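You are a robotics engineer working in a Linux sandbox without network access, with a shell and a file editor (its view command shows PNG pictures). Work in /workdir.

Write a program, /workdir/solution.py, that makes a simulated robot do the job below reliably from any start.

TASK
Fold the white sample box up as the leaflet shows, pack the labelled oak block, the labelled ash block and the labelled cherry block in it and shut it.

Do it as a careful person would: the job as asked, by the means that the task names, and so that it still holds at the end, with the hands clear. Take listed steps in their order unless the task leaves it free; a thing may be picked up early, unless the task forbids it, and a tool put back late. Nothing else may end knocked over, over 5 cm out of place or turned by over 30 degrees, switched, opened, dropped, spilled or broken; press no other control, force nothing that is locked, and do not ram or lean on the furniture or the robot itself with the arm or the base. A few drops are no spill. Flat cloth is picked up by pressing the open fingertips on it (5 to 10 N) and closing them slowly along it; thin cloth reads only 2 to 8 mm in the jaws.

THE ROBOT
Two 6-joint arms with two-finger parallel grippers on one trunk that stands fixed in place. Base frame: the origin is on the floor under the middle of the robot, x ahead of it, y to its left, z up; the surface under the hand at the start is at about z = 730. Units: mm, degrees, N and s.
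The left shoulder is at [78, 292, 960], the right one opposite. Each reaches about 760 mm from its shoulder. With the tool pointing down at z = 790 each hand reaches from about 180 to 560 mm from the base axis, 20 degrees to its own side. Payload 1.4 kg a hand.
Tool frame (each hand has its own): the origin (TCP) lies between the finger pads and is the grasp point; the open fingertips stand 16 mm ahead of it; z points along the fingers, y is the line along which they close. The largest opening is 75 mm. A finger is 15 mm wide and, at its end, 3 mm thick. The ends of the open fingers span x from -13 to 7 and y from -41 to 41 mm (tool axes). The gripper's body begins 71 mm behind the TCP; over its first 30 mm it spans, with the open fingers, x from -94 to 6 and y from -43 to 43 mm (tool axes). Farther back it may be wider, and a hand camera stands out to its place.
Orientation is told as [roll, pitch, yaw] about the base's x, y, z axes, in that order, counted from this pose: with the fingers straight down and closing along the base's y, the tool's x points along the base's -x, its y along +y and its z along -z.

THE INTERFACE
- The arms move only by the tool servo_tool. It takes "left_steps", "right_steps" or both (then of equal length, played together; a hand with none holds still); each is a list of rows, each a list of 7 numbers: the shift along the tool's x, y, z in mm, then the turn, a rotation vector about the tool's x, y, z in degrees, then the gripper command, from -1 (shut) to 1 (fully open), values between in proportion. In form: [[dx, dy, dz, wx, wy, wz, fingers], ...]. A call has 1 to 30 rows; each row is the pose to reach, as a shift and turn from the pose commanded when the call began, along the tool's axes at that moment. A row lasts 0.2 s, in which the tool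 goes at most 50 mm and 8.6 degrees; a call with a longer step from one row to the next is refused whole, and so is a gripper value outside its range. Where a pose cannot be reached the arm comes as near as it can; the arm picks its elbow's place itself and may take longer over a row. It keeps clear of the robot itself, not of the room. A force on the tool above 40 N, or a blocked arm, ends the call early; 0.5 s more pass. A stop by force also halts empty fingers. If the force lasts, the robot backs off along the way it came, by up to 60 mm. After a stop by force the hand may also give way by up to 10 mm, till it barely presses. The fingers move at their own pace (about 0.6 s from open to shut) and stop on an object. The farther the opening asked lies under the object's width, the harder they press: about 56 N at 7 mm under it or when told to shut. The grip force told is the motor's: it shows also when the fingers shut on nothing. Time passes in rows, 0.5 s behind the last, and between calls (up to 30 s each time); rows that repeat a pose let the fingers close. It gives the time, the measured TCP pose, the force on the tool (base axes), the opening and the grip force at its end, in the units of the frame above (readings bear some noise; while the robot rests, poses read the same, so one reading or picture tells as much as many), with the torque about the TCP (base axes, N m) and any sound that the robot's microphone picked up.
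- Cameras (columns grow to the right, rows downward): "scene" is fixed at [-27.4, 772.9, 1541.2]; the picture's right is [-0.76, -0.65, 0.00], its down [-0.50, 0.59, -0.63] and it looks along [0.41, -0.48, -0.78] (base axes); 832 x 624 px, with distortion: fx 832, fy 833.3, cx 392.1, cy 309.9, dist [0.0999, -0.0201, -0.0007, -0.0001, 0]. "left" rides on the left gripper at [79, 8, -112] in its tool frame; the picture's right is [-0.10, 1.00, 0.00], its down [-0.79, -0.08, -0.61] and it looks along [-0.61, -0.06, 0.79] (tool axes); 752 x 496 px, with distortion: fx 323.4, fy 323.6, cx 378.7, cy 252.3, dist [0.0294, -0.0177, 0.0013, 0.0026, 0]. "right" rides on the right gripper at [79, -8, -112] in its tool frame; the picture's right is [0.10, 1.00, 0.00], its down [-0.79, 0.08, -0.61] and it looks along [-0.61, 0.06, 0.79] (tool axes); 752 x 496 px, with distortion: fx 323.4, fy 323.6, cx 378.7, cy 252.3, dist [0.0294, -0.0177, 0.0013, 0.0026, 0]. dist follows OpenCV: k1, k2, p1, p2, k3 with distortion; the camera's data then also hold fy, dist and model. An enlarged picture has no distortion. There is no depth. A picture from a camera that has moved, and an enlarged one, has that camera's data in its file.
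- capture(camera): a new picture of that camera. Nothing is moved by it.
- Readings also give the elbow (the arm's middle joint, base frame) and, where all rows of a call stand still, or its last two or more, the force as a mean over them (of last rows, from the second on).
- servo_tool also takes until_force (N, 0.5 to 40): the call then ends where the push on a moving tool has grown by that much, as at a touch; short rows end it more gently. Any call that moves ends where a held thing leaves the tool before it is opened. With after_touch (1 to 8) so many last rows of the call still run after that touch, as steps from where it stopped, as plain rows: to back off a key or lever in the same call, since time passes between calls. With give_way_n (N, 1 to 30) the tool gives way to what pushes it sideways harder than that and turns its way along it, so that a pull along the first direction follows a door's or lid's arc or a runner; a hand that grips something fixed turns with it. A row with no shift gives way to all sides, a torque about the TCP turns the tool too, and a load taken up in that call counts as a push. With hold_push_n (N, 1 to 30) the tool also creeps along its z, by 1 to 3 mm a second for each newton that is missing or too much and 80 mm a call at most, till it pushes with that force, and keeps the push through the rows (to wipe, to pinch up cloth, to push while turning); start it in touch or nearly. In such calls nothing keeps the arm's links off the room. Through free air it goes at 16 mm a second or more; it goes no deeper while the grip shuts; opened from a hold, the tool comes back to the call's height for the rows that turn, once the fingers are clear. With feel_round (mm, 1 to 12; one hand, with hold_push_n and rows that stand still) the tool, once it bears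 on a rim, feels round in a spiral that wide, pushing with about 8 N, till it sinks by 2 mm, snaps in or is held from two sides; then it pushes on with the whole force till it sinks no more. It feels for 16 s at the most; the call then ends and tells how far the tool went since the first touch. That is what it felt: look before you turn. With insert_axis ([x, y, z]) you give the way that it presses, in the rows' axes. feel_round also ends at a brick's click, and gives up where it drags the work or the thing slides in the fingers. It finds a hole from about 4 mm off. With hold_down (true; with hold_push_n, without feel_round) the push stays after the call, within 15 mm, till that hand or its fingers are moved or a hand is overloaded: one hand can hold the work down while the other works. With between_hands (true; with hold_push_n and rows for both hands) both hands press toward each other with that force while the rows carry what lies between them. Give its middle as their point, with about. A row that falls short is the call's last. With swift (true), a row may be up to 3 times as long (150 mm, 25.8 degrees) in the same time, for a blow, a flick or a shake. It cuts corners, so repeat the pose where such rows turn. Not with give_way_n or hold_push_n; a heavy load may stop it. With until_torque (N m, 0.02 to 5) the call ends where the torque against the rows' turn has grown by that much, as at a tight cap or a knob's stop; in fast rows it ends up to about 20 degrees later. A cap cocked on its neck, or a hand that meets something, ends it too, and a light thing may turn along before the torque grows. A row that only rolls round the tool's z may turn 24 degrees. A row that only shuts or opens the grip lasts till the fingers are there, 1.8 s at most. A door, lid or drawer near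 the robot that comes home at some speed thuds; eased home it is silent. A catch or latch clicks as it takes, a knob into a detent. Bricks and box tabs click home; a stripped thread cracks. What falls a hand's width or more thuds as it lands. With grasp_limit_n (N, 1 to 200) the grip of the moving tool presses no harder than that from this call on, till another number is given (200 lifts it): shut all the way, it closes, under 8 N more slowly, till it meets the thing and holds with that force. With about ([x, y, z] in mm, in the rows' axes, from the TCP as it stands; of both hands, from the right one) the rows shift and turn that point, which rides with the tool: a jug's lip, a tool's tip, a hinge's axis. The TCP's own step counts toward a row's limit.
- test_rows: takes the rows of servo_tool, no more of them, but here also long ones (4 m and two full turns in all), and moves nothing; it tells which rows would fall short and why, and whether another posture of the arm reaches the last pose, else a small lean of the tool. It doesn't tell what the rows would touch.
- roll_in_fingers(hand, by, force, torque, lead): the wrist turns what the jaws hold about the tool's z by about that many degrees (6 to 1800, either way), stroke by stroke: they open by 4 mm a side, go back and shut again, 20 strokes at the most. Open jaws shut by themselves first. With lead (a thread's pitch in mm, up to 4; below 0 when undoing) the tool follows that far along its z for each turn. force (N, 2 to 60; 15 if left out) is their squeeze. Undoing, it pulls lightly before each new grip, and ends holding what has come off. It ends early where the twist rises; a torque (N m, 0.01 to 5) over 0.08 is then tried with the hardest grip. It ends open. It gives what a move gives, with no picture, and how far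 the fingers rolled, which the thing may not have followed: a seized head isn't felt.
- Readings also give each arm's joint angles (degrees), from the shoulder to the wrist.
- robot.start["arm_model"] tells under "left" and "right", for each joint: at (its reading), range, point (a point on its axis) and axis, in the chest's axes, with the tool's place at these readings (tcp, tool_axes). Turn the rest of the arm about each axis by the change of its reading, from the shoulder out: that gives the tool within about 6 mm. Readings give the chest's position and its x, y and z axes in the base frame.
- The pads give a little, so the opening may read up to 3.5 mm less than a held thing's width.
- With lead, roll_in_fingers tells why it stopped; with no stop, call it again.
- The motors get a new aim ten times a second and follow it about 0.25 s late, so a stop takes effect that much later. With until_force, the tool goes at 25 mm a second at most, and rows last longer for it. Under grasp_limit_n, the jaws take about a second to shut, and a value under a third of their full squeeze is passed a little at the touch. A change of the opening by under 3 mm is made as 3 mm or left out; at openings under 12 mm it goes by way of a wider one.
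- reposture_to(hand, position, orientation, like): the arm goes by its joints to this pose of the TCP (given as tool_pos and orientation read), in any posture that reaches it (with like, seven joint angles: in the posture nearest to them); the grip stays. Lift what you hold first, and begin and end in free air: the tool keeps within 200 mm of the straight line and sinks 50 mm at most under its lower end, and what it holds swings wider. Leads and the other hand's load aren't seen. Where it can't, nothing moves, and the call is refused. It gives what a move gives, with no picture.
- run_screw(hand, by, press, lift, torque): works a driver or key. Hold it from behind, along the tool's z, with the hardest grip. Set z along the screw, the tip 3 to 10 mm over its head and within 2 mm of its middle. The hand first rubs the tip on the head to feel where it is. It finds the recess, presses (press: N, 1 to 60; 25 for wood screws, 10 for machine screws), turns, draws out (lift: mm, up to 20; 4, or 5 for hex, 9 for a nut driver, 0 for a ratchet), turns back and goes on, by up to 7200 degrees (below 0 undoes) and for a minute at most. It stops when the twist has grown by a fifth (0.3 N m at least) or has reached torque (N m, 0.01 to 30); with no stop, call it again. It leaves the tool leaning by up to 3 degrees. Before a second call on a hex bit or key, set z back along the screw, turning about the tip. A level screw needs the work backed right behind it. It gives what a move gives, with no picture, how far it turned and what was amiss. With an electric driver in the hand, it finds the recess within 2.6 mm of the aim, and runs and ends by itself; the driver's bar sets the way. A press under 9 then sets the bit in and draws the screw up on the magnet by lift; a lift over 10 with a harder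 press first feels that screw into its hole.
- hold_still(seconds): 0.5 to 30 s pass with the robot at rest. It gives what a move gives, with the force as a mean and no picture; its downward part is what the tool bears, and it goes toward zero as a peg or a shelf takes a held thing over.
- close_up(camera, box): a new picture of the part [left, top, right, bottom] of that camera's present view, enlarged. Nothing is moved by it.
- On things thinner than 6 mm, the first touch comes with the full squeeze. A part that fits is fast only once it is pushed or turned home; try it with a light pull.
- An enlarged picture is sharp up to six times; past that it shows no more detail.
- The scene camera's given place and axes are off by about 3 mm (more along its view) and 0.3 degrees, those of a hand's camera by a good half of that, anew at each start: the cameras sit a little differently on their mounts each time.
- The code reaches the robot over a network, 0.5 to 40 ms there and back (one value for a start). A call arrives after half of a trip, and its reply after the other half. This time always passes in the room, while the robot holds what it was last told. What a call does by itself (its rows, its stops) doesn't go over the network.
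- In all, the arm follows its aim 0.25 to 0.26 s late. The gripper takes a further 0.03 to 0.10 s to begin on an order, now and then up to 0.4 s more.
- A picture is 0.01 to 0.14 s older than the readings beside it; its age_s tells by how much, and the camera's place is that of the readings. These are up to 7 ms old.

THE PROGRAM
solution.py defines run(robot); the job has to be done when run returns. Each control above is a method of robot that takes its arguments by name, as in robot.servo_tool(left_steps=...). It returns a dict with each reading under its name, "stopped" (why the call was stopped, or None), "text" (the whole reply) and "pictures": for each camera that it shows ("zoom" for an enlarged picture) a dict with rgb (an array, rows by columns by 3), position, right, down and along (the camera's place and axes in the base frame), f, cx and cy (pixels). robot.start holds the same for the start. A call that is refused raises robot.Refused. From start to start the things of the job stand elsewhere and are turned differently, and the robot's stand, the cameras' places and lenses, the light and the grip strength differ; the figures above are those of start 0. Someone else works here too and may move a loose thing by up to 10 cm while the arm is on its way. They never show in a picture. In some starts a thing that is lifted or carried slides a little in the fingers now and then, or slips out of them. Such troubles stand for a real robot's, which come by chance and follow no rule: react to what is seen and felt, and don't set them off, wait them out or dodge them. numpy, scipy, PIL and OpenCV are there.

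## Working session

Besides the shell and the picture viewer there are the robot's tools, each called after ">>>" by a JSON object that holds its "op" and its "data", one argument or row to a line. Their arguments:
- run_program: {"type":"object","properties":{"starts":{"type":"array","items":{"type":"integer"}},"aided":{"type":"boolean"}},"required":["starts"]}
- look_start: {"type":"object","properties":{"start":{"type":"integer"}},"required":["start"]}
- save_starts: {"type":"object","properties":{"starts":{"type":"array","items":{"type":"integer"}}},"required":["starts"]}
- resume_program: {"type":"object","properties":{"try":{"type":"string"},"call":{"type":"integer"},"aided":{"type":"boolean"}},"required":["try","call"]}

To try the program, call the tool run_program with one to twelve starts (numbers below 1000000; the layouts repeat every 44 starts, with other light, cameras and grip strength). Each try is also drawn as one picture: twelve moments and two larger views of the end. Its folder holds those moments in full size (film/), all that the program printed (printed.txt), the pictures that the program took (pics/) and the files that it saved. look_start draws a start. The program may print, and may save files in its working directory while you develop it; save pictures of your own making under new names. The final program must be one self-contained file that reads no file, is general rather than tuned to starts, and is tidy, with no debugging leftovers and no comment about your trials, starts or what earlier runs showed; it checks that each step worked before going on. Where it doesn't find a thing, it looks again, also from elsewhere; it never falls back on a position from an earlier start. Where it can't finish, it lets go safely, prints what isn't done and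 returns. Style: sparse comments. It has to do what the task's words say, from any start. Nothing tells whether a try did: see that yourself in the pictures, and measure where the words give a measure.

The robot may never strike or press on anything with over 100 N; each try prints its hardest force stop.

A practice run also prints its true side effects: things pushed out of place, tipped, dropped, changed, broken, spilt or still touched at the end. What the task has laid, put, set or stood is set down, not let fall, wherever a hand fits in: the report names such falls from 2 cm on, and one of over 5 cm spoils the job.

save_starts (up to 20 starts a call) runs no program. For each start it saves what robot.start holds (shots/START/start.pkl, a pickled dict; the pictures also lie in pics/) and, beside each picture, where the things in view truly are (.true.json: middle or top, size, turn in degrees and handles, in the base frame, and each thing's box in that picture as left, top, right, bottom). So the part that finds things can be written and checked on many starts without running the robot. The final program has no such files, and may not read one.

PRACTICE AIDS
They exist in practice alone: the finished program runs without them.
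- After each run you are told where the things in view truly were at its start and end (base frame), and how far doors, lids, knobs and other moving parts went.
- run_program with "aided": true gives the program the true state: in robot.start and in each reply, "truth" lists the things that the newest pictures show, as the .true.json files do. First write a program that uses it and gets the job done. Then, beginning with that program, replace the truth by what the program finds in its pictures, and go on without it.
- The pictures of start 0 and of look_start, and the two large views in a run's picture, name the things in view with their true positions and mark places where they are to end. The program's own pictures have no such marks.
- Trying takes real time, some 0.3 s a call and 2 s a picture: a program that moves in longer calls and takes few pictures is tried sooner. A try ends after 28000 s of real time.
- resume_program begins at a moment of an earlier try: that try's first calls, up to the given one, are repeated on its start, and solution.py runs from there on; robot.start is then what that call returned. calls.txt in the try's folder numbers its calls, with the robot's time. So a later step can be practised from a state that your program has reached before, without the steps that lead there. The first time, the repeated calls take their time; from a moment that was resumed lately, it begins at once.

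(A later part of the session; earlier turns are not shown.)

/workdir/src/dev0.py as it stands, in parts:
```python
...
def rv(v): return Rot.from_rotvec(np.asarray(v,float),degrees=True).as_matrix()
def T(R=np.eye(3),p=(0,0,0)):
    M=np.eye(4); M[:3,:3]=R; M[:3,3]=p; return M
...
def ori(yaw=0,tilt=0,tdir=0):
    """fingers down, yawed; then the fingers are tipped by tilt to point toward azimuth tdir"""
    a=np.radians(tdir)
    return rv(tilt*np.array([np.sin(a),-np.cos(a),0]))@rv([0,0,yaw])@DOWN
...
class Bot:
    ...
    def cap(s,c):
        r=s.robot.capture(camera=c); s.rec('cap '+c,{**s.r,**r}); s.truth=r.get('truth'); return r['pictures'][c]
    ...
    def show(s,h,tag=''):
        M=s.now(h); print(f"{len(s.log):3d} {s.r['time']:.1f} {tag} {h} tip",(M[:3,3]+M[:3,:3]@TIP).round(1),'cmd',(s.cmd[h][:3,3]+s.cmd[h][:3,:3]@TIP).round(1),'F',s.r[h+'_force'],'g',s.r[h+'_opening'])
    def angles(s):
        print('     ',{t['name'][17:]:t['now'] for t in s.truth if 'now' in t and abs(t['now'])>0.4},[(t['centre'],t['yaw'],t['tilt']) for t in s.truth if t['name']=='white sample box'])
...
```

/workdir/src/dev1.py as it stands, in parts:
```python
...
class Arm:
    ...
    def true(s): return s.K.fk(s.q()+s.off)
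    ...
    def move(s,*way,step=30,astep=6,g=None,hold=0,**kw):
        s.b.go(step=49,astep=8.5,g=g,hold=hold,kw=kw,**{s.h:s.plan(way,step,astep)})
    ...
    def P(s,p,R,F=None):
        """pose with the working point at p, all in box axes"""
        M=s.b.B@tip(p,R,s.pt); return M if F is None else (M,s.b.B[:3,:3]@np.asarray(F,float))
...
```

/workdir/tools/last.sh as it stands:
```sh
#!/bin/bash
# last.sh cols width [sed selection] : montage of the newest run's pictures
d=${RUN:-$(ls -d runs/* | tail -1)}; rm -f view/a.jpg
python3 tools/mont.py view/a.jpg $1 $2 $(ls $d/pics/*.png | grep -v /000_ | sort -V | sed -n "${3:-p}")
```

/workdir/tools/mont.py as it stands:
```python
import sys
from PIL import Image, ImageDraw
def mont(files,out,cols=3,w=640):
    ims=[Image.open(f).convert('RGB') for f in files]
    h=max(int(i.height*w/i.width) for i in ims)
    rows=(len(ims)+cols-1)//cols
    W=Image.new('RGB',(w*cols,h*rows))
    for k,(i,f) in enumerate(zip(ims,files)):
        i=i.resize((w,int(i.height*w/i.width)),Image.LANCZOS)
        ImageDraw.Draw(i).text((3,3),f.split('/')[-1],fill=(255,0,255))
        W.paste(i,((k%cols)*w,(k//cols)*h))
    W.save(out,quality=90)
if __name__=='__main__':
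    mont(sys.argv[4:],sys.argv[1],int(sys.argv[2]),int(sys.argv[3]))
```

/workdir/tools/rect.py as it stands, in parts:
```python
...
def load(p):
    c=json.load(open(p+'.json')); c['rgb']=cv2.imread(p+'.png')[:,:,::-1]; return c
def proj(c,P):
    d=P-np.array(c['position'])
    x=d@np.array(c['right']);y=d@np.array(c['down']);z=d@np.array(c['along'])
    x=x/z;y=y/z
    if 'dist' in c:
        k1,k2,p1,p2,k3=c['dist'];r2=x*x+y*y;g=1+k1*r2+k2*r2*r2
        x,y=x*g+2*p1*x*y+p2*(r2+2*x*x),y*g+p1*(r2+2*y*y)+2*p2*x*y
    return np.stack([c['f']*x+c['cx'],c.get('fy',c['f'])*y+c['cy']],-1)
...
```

>>> {"op": "run_program", "data": {
  "starts": [0],
  "aided": true
}}

```text
start 0: the program ran to its end; ended at 98 s after 70 calls; force stops 0; side effects: sample box is still touched; picture: runs/011_start0/film.png
truly, at the start (base frame, mm): white sample box middle [336.0, 246.0, 731.0], turned -7.0 degrees; labelled oak block middle [517.0, -143.0, 751.0], turned 71.0 degrees; white sample box inside top [336.0, 248.0, 733.0], turned -7.0 degrees; labelled ash block middle [441.0, -117.0, 751.0], turned 71.0 degrees; labelled cherry block middle [366.0, -90.0, 751.0], turned 71.0 degrees; order board middle [441.0, -117.0, 736.0], turned 71.0 degrees; white sample box inner wall middle [317.0, 82.0, 731.0], turned to 0.0 degrees (shut 90.0, open 0.0); white sample box front wall middle [324.0, 136.0, 731.0], turned to -0.0 degrees (shut 90.0, open 0.0); white sample box wall top middle [320.0, 109.0, 731.0], turned to -0.0 degrees (shut 90.0, open 0.0); white sample box left front ear middle [204.0, 148.0, 731.0], turned to -0.0 degrees (shut 90.0, open 0.0); white sample box left side middle [216.0, 260.0, 731.0], turned to 0.0 degrees (shut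 90.0, open 0.0); white sample box right front ear middle [443.0, 121.0, 731.0], turned to -0.0 degrees (shut 90.0, open 0.0); white sample box right side middle [456.0, 232.0, 731.0], turned to 0.0 degrees (shut 90.0, open 0.0); white sample box back wall middle [349.0, 356.0, 731.0], turned to -0.0 degrees (shut 90.0, open 0.0); white sample box left back ear middle [229.0, 369.0, 731.0], turned to 0.0 degrees (shut 90.0, open 0.0); white sample box right back ear middle [469.0, 342.0, 731.0], turned to 0.0 degrees (shut 90.0, open 0.0)
truly, at the end (base frame, mm): white sample box middle [312.0, 247.0, 731.0], turned -3.0 degrees; white sample box inside top [312.0, 249.0, 733.0], turned -3.0 degrees; labelled cherry block middle [366.0, -90.0, 751.0], turned 71.0 degrees; white sample box front wall middle [307.0, 137.0, 732.0], turned to 0.0 degrees (shut 90.0, open 0.0); white sample box right side middle [432.0, 242.0, 732.0], turned to 0.2 degrees (shut 90.0, open 0.0); white sample box wall top middle [305.0, 109.0, 732.0], turned to -0.0 degrees (shut 90.0, open 0.0); white sample box left side middle [191.0, 253.0, 732.0], turned to 0.0 degrees (shut 90.0, open 0.0); white sample box inner wall middle [304.0, 82.0, 732.0], turned to -0.0 degrees (shut 90.0, open 0.0); white sample box right front ear middle [427.0, 129.0, 732.0], turned to 0.0 degrees (shut 90.0, open 0.0); white sample box left front ear middle [186.0, 141.0, 732.0], turned to 0.0 degrees (shut 90.0, open 0.0); white sample box right back ear middle [438.0, 352.0, 732.0], turned to 0.0 degrees (shut 90.0, open 0.0); white sample box back wall middle [317.0, 358.0, 732.0], turned to 0.0 degrees (shut 90.0, open 0.0); box leaflet middle [661.0, 278.0, 863.0], turned -94.0 degrees; white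 sample box left back ear middle [197.0, 363.0, 732.0], turned to 0.0 degrees (shut 90.0, open 0.0); white sample box right lid wing middle [433.0, 461.0, 732.0], turned to 0.1 degrees (shut 90.0, open 0.0); white sample box lid middle [322.0, 463.0, 732.0], turned to -0.0 degrees (shut 90.0, open 0.0)
truly, parts that move: white sample box inner wall turns from 90 (shut) to 0 (open) degrees: 0 at the start, 0 to 0 on the way, -0 at the end; white sample box front wall turns from 90 (shut) to 0 (open) degrees: -0 at the start, -0 to 0.1 on the way, 0 at the end; white sample box wall top turns from 90 (shut) to 0 (open) degrees: -0 at the start, -0 to -0 on the way, -0 at the end; white sample box left front ear turns from 90 (shut) to 0 (open) degrees: -0 at the start, -0 to -0 on the way, 0 at the end; white sample box left side turns from 90 (shut) to 0 (open) degrees: 0 at the start, 0 to 0 on the way, 0 at the end; white sample box right front ear turns from 90 (shut) to 0 (open) degrees: -0 at the start, -0 to -0 on the way, 0 at the end; white sample box right side turns from 90 (shut) to 0 (open) degrees: 0 at the start, 0 to 1.3 on the way, 0.2 at the end; white sample box back wall turns from 90 (shut) to 0 (open) degrees: -0 at the start, -0 to -0 on the way, 0 at the end
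5 -16.9] push [-2.9 -0.9 -4.1] felt [-4.6 -2.3 -3.7] g 0.0
      {} [([340.0, 245.0, 732.0], -8.0, 0)]
      {} [([336.0, 245.0, 732.0], -7.0, 0)]
      {} [([335.0, 243.0, 732.0], -7.0, 0)]
 26  r at [-22.9 -33.4  -3.2] err [-2.9 -3.4 -3.2] push [  0.2   1.8 -15.7] felt [ -2.6  -2.4 -16.4] g 0.0
 30  l at [139.5  -1.1  -1.9] err [-4.  -1.1 -1.9] push [-6.3  0.4  0.4] felt [-3.3 -1.6 -1.1] g 0.0
 31 3 l at [137.3   0.3   2.5] err [-6.1  0.3  0. ] push [-6.5  0.3  2.5] felt [-11.    1.    1.7] g 0.0
      {'right side': 1.3} [([331.0, 244.0, 731.0], -6.0, 0)]
 33 8 l at [81.6  2.2 12.7] err [-61.4   2.2   6.2] push [-0.   0.1  0.9] felt [-4.4  0.2  2.3] g 0.0
      {} [([331.0, 244.0, 731.0], -6.0, 0)]
 35 16 l at [79.9  2.4 14.2] err [-61.8   2.4   1.3] push [-0.4 -0.  -0.1] felt [-2.2 -0.1  1.3] g 0.0
      {} [([331.0, 244.0, 731.0], -6.0, 0)]
 41  l at [127.1   2.   -1.3] err [-16.4   2.   -1.3] push [-8.8 -0.1  1.2] felt [-14.9  -0.7   0.2] g 0.0
 42 3 l at [65.9  6.7 18.8] err [-77.5   6.7  16.4] push [-2.  -0.8 -0.1] felt [-3.8  0.3  1.1] g 0.0
      {} [([312.0, 247.0, 731.0], -3.0, 0)]
 44 8 l at [53.7  6.  21.2] err [-89.4   6.   14.6] push [-0.5 -0.6  0.5] felt [-1.2 -0.5 -0.3] g 0.0
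      {} [([312.0, 247.0, 731.0], -3.0, 0)]
 46 16 l at [51.3  6.1 22.6] err [-90.3   6.1   9.6] push [-1.  -0.6 -1. ] felt [-1.4 -0.2  1.5] g 0.0
      {} [([312.0, 247.0, 731.0], -3.0, 0)]
 49 30 l at [85.9  4.5 17.4] err [-51.3   4.5  -6.1] push [-0.4 -0.5  0.3] felt [-5.7 -0.3  2.1] g 0.0
      {} [([312.0, 247.0, 731.0], -3.0, 0)]
 51 45 l at [92.   2.2 28.3] err [-37.7   2.2  -5. ] push [ 0.2 -0.3 -0.5] felt [-8.  -0.1  1.7] g 0.0
      {} [([312.0, 247.0, 731.0], -3.0, 0)]
 53 60 l at [98.   1.1 37.7] err [-22.    1.1  -3. ] push [ 0.  -0.2 -1.4] felt [-5.5 -0.5  2.2] g 0.0
      {} [([312.0, 247.0, 731.0], -3.0, 0)]
      {} [([312.0, 247.0, 731.0], -3.0, 0)]
 57  l at [73.   3.4 29.5] err [-25.    3.4  -3.5] push [-0.1 -0.5 -0.3] felt [-8.2 -0.1  1.3] g 0.0
      {} [([312.0, 247.0, 731.0], -3.0, 0)]
      {} [([312.0, 247.0, 731.0], -3.0, 0)]
 61  l at [57.5  2.1 31.8] err [-24.5   2.1  -1.2] push [-0.4 -0.3 -2. ] felt [-7.9  0.1  2.1] g 0.0
      {} [([312.0, 247.0, 731.0], -3.0, 0)]
      {} [([312.0, 247.0, 731.0], -3.0, 0)]
 65  l at [39.1  2.1 32.5] err [-25.9   2.1  -0.5] push [-0.1 -0.3 -1. ] felt [-7.9 -0.1  2.9] g 0.0
      {} [([312.0, 247.0, 731.0], -3.0, 0)]
      {} [([312.0, 247.0, 731.0], -3.0, 0)]
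      {} [([312.0, 247.0, 731.0], -3.0, 0)]
```

```bash
cd /workdir; head -24 runs/011_start0/printed.txt; tools/last.sh 4 440 '1,12p'
```

```text
  2  l at [ 63.  227.9  10.8] err [-1.2  2.9 -0.2] push [-0.2 -0.5 -4.4] felt [ 0.2 -0.8 -1.9] g 71.0
  3  l at [ 63.9 229.4  -0.3] err [-0.3  4.4 -3.3] push [ -0.4  -0.6 -17.7] felt [  1.5   0.8 -15.7] g 70.8
  5  l at [ 64.5 229.1  -0.7] err [-0.9  4.1 -3.6] push [ -0.3  -0.6 -17.4] felt [ -1.2  -0.1 -16. ] g 68.6
4.9
      {} [([337.0, 246.0, 732.0], -7.0, 0)]
  8 8 l at [ 65.6 229.9   0.3] err [ 1.4  4.9 -2.7] push [  0.2  -0.5 -14.4] felt [ -3.4  -2.  -11.7] g 65.6
      {'right lid wing': 7.4} [([336.0, 246.0, 732.0], -6.0, 0)]
 10 20 l at [ 60.3 229.2  -0.8] err [-3.9  4.2 -3.8] push [  0.3  -0.4 -10.9] felt [-0.5 -1.8 -9.3] g 48.6
      {} [([338.0, 246.0, 732.0], -7.0, 0)]
 12 35 l at [ 54.2 228.1  -5.6] err [-10.    3.1  -8.6] push [ 0.1 -0.6 -8.8] felt [ 1.7  1.8 -7.7] g 17.0
      {} [([340.0, 246.0, 732.0], -8.0, 0)]
 14 50 l at [ 51.7 228.9 -11.6] err [-12.5   3.9 -14.6] push [-1.  -0.9 -7. ] felt [-3.3 -3.6 -5.4] g 0.0
      {} [([342.0, 246.0, 732.0], -8.0, 0)]
 16 65 l at [ 51.7 228.5 -13.9] err [-12.5   3.5 -16.9] push [-2.9 -0.9 -4.1] felt [-4.6 -2.3 -3.7] g 0.0
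      {} [([340.0, 245.0, 732.0], -8.0, 0)]
      {} [([336.0, 245.0, 732.0], -7.0, 0)]
      {} [([335.0, 243.0, 732.0], -7.0, 0)]
 26  r at [-22.9 -33.4  -3.2] err [-2.9 -3.4 -3.2] push [  0.2   1.8 -15.7] felt [ -2.6  -2.4 -16.4] g 0.0
 30  l at [139.5  -1.1  -1.9] err [-4.  -1.1 -1.9] push [-6.3  0.4  0.4] felt [-3.3 -1.6 -1.1] g 0.0
 31 3 l at [137.3   0.3   2.5] err [-6.1  0.3  0. ] push [-6.5  0.3  2.5] felt [-11.    1.    1.7] g 0.0
      {'right side': 1.3} [([331.0, 244.0, 731.0], -6.0, 0)]
 33 8 l at [81.6  2.2 12.7] err [-61.4   2.2   6.2] push [-0.   0.1  0.9] felt [-4.4  0.2  2.3] g 0.0
      {} [([331.0, 244.0, 731.0], -6.0, 0)]
 35 16 l at [79.9  2.4 14.2] err [-61.8   2.4   1.3] push [-0.4 -0.  -0.1] felt [-2.2 -0.1  1.3] g 0.0
```

View /workdir/view/a.jpg

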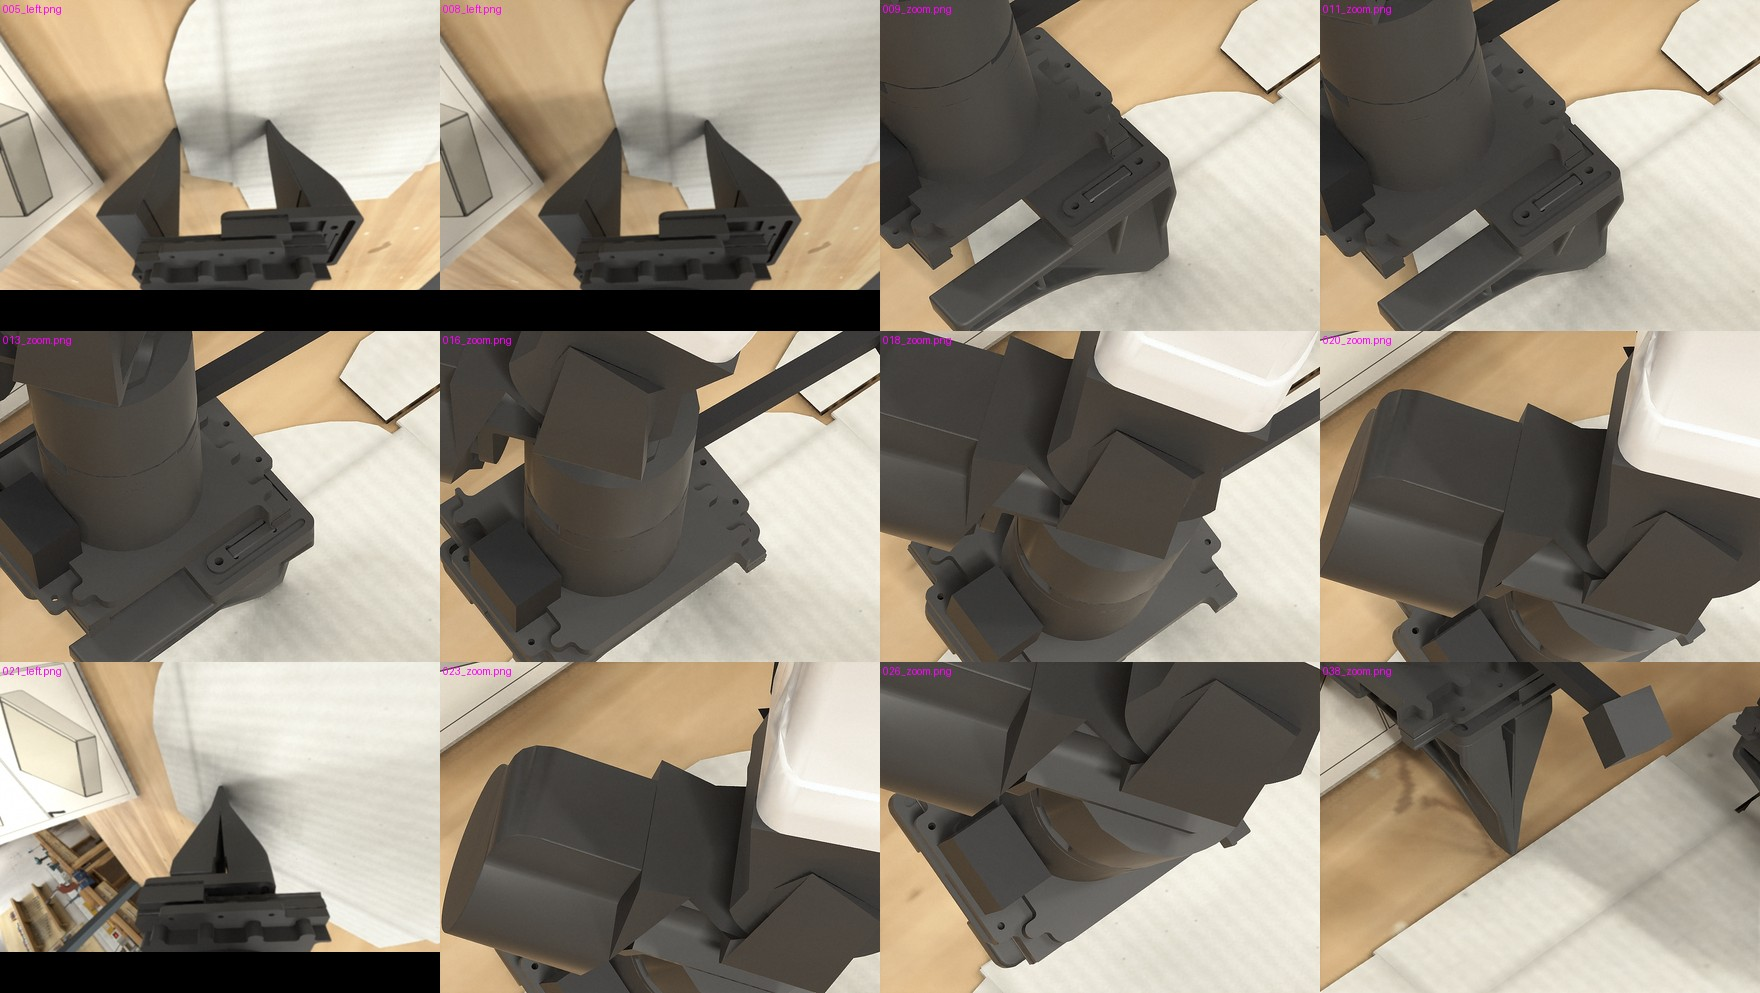

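```bash
cd /workdir; cat > exp/e5.py <<'EOF'
def ang(b,h='left'):
    b.cap(h); b.angles()
def pinch(b,L,crease,out,Lw,G,N,steps,w=73):
    out=np.array([*out,0.]); ax=np.cross(out,[0,0,1.]); d=w-4-Lw
    yaw=np.degrees(np.arctan2(out[1],out[0]))+90; yaw=(yaw+80)%180-80
    R0=ori(yaw); Ry=lambda t: rv(ax*t)@R0
    sy=-np.sign(out@R0[:,1])
    def setw(w): L.pt=np.array([1.5,sy*(w/2+1),16.])
    setw(w); pin=np.array([*crease,3.])-out*(d+1)
    L.move(L.P(pin+[0,0,70],Ry(-2.5)),g=w,grasp_limit_n=200); L.move(L.P(pin+[0,0,8],Ry(-2.5)),step=12)
    L.move(L.P(pin,Ry(-2.5)),L.P(pin,Ry(-2.5),(0,0,-N)),step=4); L.show()
    L.move(L.P(pin,Ry(-2.5),(0,0,-N)),g=0,hold=4,grasp_limit_n=G); setw(b.r['left_opening']); L.show(); print(b.r['left_grasp_force']); ang(b)
    for th in steps:
        d=min(d,b.r['left_opening']-Lw+1) if th==steps[0] else d
        a=np.radians(th); x,z=d+Lw*np.cos(a),Lw*np.sin(a); setw(np.hypot(x,z))
        L.move(L.P(pin,Ry(np.degrees(np.arctan2(z,x))-2.5),(0,0,-N)),astep=3); L.show(th); print(b.r['left_grasp_force']); ang(b)
        if b.r['left_opening']<np.hypot(x,z)-18: break
    w=min(75,b.r['left_opening']+20); setw(w); Rn=b.B[:3,:3].T@L.goal[:3,:3]
    L.move(L.P(pin,Rn,(0,0,-6)),g=w); ang(b)
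    L.move(L.P(pin+[0,0,90],Rn),L.P(pin+[0,0,90],R0)); ang(b)
    t=[t for t in b.truth if t['name']=='white sample box']
def main(b):
    b.B=T(rv([0,0,-6.5]),[336.2,246,730]); L=Arm(b,'left'); R=Arm(b,'right')
    pinch(b,L,(92.2,225),(1,0),39.5,14,20,(10,18,30,45,60,75))
    pinch(b,L,(96.5,0),(1,0),47,20,24,(10,18,30,45,60,75))
EOF
cat src/dev0.py src/dev1.py exp/e5.py > solution.py
```

```text
(no output)
```

>>> {"op": "run_program", "data": {
  "starts": [0],
  "aided": true
}}

```text
start 0: the program ran to its end; ended at 44 s after 32 calls; force stops 0; side effects: none; picture: runs/012_start0/film.png
truly, at the start (base frame, mm): white sample box middle [336.0, 246.0, 731.0], turned -7.0 degrees; labelled oak block middle [517.0, -143.0, 751.0], turned 71.0 degrees; white sample box inside top [336.0, 248.0, 733.0], turned -7.0 degrees; labelled ash block middle [441.0, -117.0, 751.0], turned 71.0 degrees; labelled cherry block middle [366.0, -90.0, 751.0], turned 71.0 degrees; order board middle [441.0, -117.0, 736.0], turned 71.0 degrees; white sample box inner wall middle [317.0, 82.0, 731.0], turned to 0.0 degrees (shut 90.0, open 0.0); white sample box front wall middle [324.0, 136.0, 731.0], turned to -0.0 degrees (shut 90.0, open 0.0); white sample box wall top middle [320.0, 109.0, 731.0], turned to -0.0 degrees (shut 90.0, open 0.0); white sample box left front ear middle [204.0, 148.0, 731.0], turned to -0.0 degrees (shut 90.0, open 0.0); white sample box left side middle [216.0, 260.0, 731.0], turned to 0.0 degrees (shut 90.0, open 0.0); white sample box right front ear middle [443.0, 121.0, 731.0], turned to -0.0 degrees (shut 90.0, open 0.0); white sample box right side middle [456.0, 232.0, 731.0], turned to 0.0 degrees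 (shut 90.0, open 0.0); white sample box back wall middle [349.0, 356.0, 731.0], turned to -0.0 degrees (shut 90.0, open 0.0); white sample box left back ear middle [229.0, 369.0, 731.0], turned to 0.0 degrees (shut 90.0, open 0.0); white sample box right back ear middle [469.0, 342.0, 731.0], turned to 0.0 degrees (shut 90.0, open 0.0)
truly, at the end (base frame, mm): white sample box middle [335.0, 247.0, 732.0], turned -7.0 degrees; labelled oak block middle [517.0, -143.0, 751.0], turned 71.0 degrees; white sample box inside top [335.0, 249.0, 733.0], turned -7.0 degrees; labelled ash block middle [441.0, -117.0, 751.0], turned 71.0 degrees; labelled cherry block middle [366.0, -90.0, 751.0], turned 71.0 degrees; white sample box right side middle [455.0, 232.0, 733.0], turned to 3.7 degrees (shut 90.0, open 0.0); white sample box right back ear middle [468.0, 342.0, 733.0], turned to 0.0 degrees (shut 90.0, open 0.0); white sample box right front ear middle [441.0, 121.0, 733.0], turned to 0.0 degrees (shut 90.0, open 0.0); white sample box back wall middle [348.0, 357.0, 732.0], turned to 0.0 degrees (shut 90.0, open 0.0); white sample box front wall middle [321.0, 137.0, 732.0], turned to 0.0 degrees (shut 90.0, open 0.0); white sample box wall top middle [318.0, 110.0, 732.0], turned to -0.0 degrees (shut 90.0, open 0.0); box leaflet middle [661.0, 278.0, 863.0], turned -94.0 degrees; white sample box inner wall middle [315.0, 83.0, 732.0], turned to -0.0 degrees (shut 90.0, open 0.0); order board middle [441.0, -117.0, 736.0], turned 71.0 degrees; white sample box right lid wing middle [471.0, 451.0, 734.0], turned to 8.8 degrees (shut 90.0, open 0.0); white sample box left side middle [215.0, 262.0, 732.0], turned to 0.0 degrees (shut 90.0, open 0.0)
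truly, parts that move: white sample box inner wall turns from 90 (shut) to 0 (open) degrees: 0 at the start, 0 to 0 on the way, -0 at the end; white sample box front wall turns from 90 (shut) to 0 (open) degrees: -0 at the start, -0 to -0 on the way, 0 at the end; white sample box wall top turns from 90 (shut) to 0 (open) degrees: -0 at the start, -0 to -0 on the way, -0 at the end; white sample box left front ear turns from 90 (shut) to 0 (open) degrees: -0 at the start, -0 to -0 on the way, -0 at the end; white sample box left side turns from 90 (shut) to 0 (open) degrees: 0 at the start, 0 to 0 on the way, 0 at the end; white sample box right front ear turns from 90 (shut) to 0 (open) degrees: -0 at the start, -0 to -0 on the way, 0 at the end; white sample box right side turns from 90 (shut) to 0 (open) degrees: 0 at the start, 0 to 19.3 on the way, 3.7 at the end; white sample box back wall turns from 90 (shut) to 0 (open) degrees: -0 at the start, -0 to -0 on the way, 0 at the end
  3  l at [ 61.  229.1  -1.3] err [-0.7  4.1 -4.3] push [ -0.4  -0.6 -23.2] felt [  4.1   1.3 -20.3] g 74.5
  4  l at [ 62.5 228.8  -1.4] err [ 0.   3.8 -4.4] push [ -0.4  -0.5 -23. ] felt [  2.1   1.3 -21.4] g 71.4
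9.9
      {} [([337.0, 246.0, 732.0], -7.0, 0)]
  6 10 l at [ 62.2 230.7  -0.2] err [ 0.5  5.7 -3.2] push [  0.2  -0.3 -18.8] felt [ -1.6  -0.5 -18.7] g 70.9
15.9
      {'right lid wing': 9.9} [([337.0, 246.0, 732.0], -7.0, 0)]
  8 18 l at [ 61.8 230.5   0.1] err [ 0.1  5.5 -2.9] push [  0.3  -0.5 -20.7] felt [ -6.6  -3.2 -15.3] g 70.3
12.5
      {'right lid wing': 17.3} [([337.0, 246.0, 732.0], -7.0, 0)]
 10 30 l at [ 59.  230.8  -1.3] err [-2.7  5.8 -4.3] push [  0.   -0.4 -17.4] felt [ -3.4  -0.7 -16. ] g 57.8
0.1
      {'right lid wing': 8.8} [([337.0, 246.0, 732.0], -7.0, 0)]
 12 45 l at [ 53.7 229.6  -4.7] err [-8.   4.6 -7.7] push [ -0.3  -0.6 -15.5] felt [ -2.8  -3.7 -13. ] g 37.1
0.1
      {'right lid wing': 8.8} [([338.0, 246.0, 732.0], -7.0, 0)]
      {'right lid wing': 8.8} [([338.0, 246.0, 732.0], -7.0, 0)]
      {'right lid wing': 8.8} [([337.0, 246.0, 732.0], -7.0, 0)]
 20  l at [73.7 -0.2 -1.9] err [ 0.2 -0.2 -4.9] push [ -0.1  -0.7 -23.6] felt [  3.8  -0.1 -25.4] g 72.4
 21  l at [75.2 -1.5 -2.3] err [ 0.4 -1.5 -5.2] push [  0.   -0.5 -23.3] felt [  2.6  -0.1 -25.1] g 70.4
16.3
      {'right lid wing': 8.8} [([338.0, 246.0, 731.0], -7.0, 0)]
 23 10 l at [75.3  1.1 -0.9] err [ 1.8  1.1 -3.9] push [ -0.2   0.5 -20.2] felt [ -5.3   0.2 -17.2] g 70.0
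16.0
      {'right side': 10.8, 'right lid wing': 8.8} [([338.0, 246.0, 731.0], -7.0, 0)]
 25 18 l at [76.4  0.9 -1.2] err [ 2.9  0.9 -4.2] push [ -1.    1.  -17.2] felt [ -1.8   0.1 -19.2] g 65.5
13.9
      {'right side': 19.3, 'right lid wing': 8.8} [([338.0, 246.0, 731.0], -7.0, 0)]
 27 30 l at [68.3  1.8 -4.8] err [-5.2  1.8 -7.8] push [ -2.    1.1 -16.1] felt [ -3.3   1.9 -18.1] g 45.1
0.0
      {'right side': 3.7, 'right lid wing': 8.8} [([337.0, 246.0, 731.0], -7.0, 0)]
      {'right side': 3.7, 'right lid wing': 8.8} [([336.0, 247.0, 731.0], -7.0, 0)]
      {'right side': 3.7, 'right lid wing': 8.8} [([335.0, 247.0, 732.0], -7.0, 0)]
```

```bash
cd /workdir
cat > tools/top.py <<'EOF'
import sys; sys.path.insert(0,'tools')
from rect import *
tiles=[]
for s in map(int,sys.argv[2:]):
    c=load(f'shots/{s}/pics/000_scene'); k=0.3
    Y,X=np.meshgrid(np.arange(750,-550,-1/k),np.arange(950,-50,-1/k))
    m=proj(c,np.stack([X,Y,0*X+731],-1)).astype(np.float32)
    im=cv2.remap(np.ascontiguousarray(c['rgb'][:,:,::-1]),m[...,0],m[...,1],cv2.INTER_AREA)
    P=lambda x,y:(int((750-y)*k),int((950-x)*k))
    for x in (100,500): cv2.line(im,P(x,750),P(x,-550),(255,255,0),1)
    cv2.line(im,P(-50,0),P(950,0),(255,255,0),1)
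    cv2.putText(im,str(s),(5,20),0,0.7,(255,0,255),2); tiles.append(im)
n=int(sys.argv[1])
while len(tiles)%n: tiles.append(tiles[0]*0)
cv2.imwrite('view/a.jpg',np.vstack([np.hstack(tiles[i:i+n]) for i in range(0,len(tiles),n)]))
EOF
python3 tools/top.py 5 $(seq 0 19)
python3 - <<'EOF'
import json,pickle,numpy as np
for s in range(44):
    T={}
    for c in ['scene','left','right']:
        for t in json.load(open(f'shots/{s}/pics/000_{c}.true.json'))['things']:
            T.setdefault(t['name'],t)
    b=T['white sample box']; o=T.get('order board'); l=T.get('box leaflet')
    f=lambda t:'%4d %4d %4d'%(t['centre'][0],t['centre'][1],t['yaw']) if t else '      -       '
    print(s,'box',f(b),'brd',f(o),'leaf',f(l),l['size'] if l and s<2 else '')
EOF
```

```text
0 box  336  246   -7 brd  441 -117   71 leaf       -        
1 box  307   78   -8 brd  434 -264   38 leaf       -        
2 box  312   55   20 brd  425 -241 -100 leaf       -        
3 box  356  238    0 brd  250 -111  180 leaf       -        
4 box  402  246   16 brd       -        leaf       -        
5 box  422   60    0 brd       -        leaf       -        
6 box  337  215   27 brd       -        leaf       -        
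7 box  324  151  -16 brd  322 -242  135 leaf       -        
8 box  311  240    4 brd  309 -119 -160 leaf       -        
9 box  383   70  -33 brd  366 -321   14 leaf       -        
10 box  338  111   10 brd       -        leaf       -        
11 box  392  182   -3 brd  323 -207 -157 leaf       -        
12 box  424  129   -4 brd  477 -242  -75 leaf       -        
13 box  468  112   -8 brd  500 -238  157 leaf       -        
14 box  465  184  -15 brd  490 -110  105 leaf       -        
15 box  312  142   32 brd  426 -213  -97 leaf       -        
16 box  502  134    4 brd       -        leaf       -        
17 box  469  211   22 brd  669 -116   66 leaf       -        
18 box  379  123   -6 brd  486 -252  165 leaf       -        
19 box  326  117   36 brd  409 -261  -17 leaf       -        
20 box  384  238    5 brd       -        leaf       -        
21 box  424  157  -21 brd       -        leaf       -        
22 box  422  121   35 brd  437 -274 -103 leaf       -        
23 box  525  127   18 brd  482 -251  -68 leaf       -        
24 box  406   96    9 brd       -        leaf       -        
25 box  432  138   -6 brd  566 -218 -130 leaf       -        
26 box  493  233   -5 brd       -        leaf       -        
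27 box  486  216   -8 brd       -        leaf       -        
28 box  350  113   29 brd  305 -164 -121 leaf       -        
29 box  377  130  -12 brd  352 -165   92 leaf       -        
30 box  281  143   33 brd  406 -158  -73 leaf       -        
31 box  397   64  -20 brd  580 -260 -153 leaf       -        
32 box  484  106   10 brd  443 -252  160 leaf       -        
33 box  347  243  -17 brd       -        leaf       -        
34 box  367  235   -1 brd       -        leaf       -        
35 box  278  134   27 brd  275 -248 -132 leaf       -        
36 box  493  214    5 brd       -        leaf       -        
37 box  410  167   21 brd  330 -118  -85 leaf       -        
38 box  425   49   -2 brd       -        leaf       -        
39 box  476  171  -16 brd       -        leaf       -        
40 box  467  226  -11 brd  634 -140  -24 leaf       -        
41 box  458  119    7 brd       -        leaf       -        
42 box  391  199   -4 brd  442 -174  -21 leaf       -        
43 box  385  279   19 brd  363 -111 -129 leaf       -        
```

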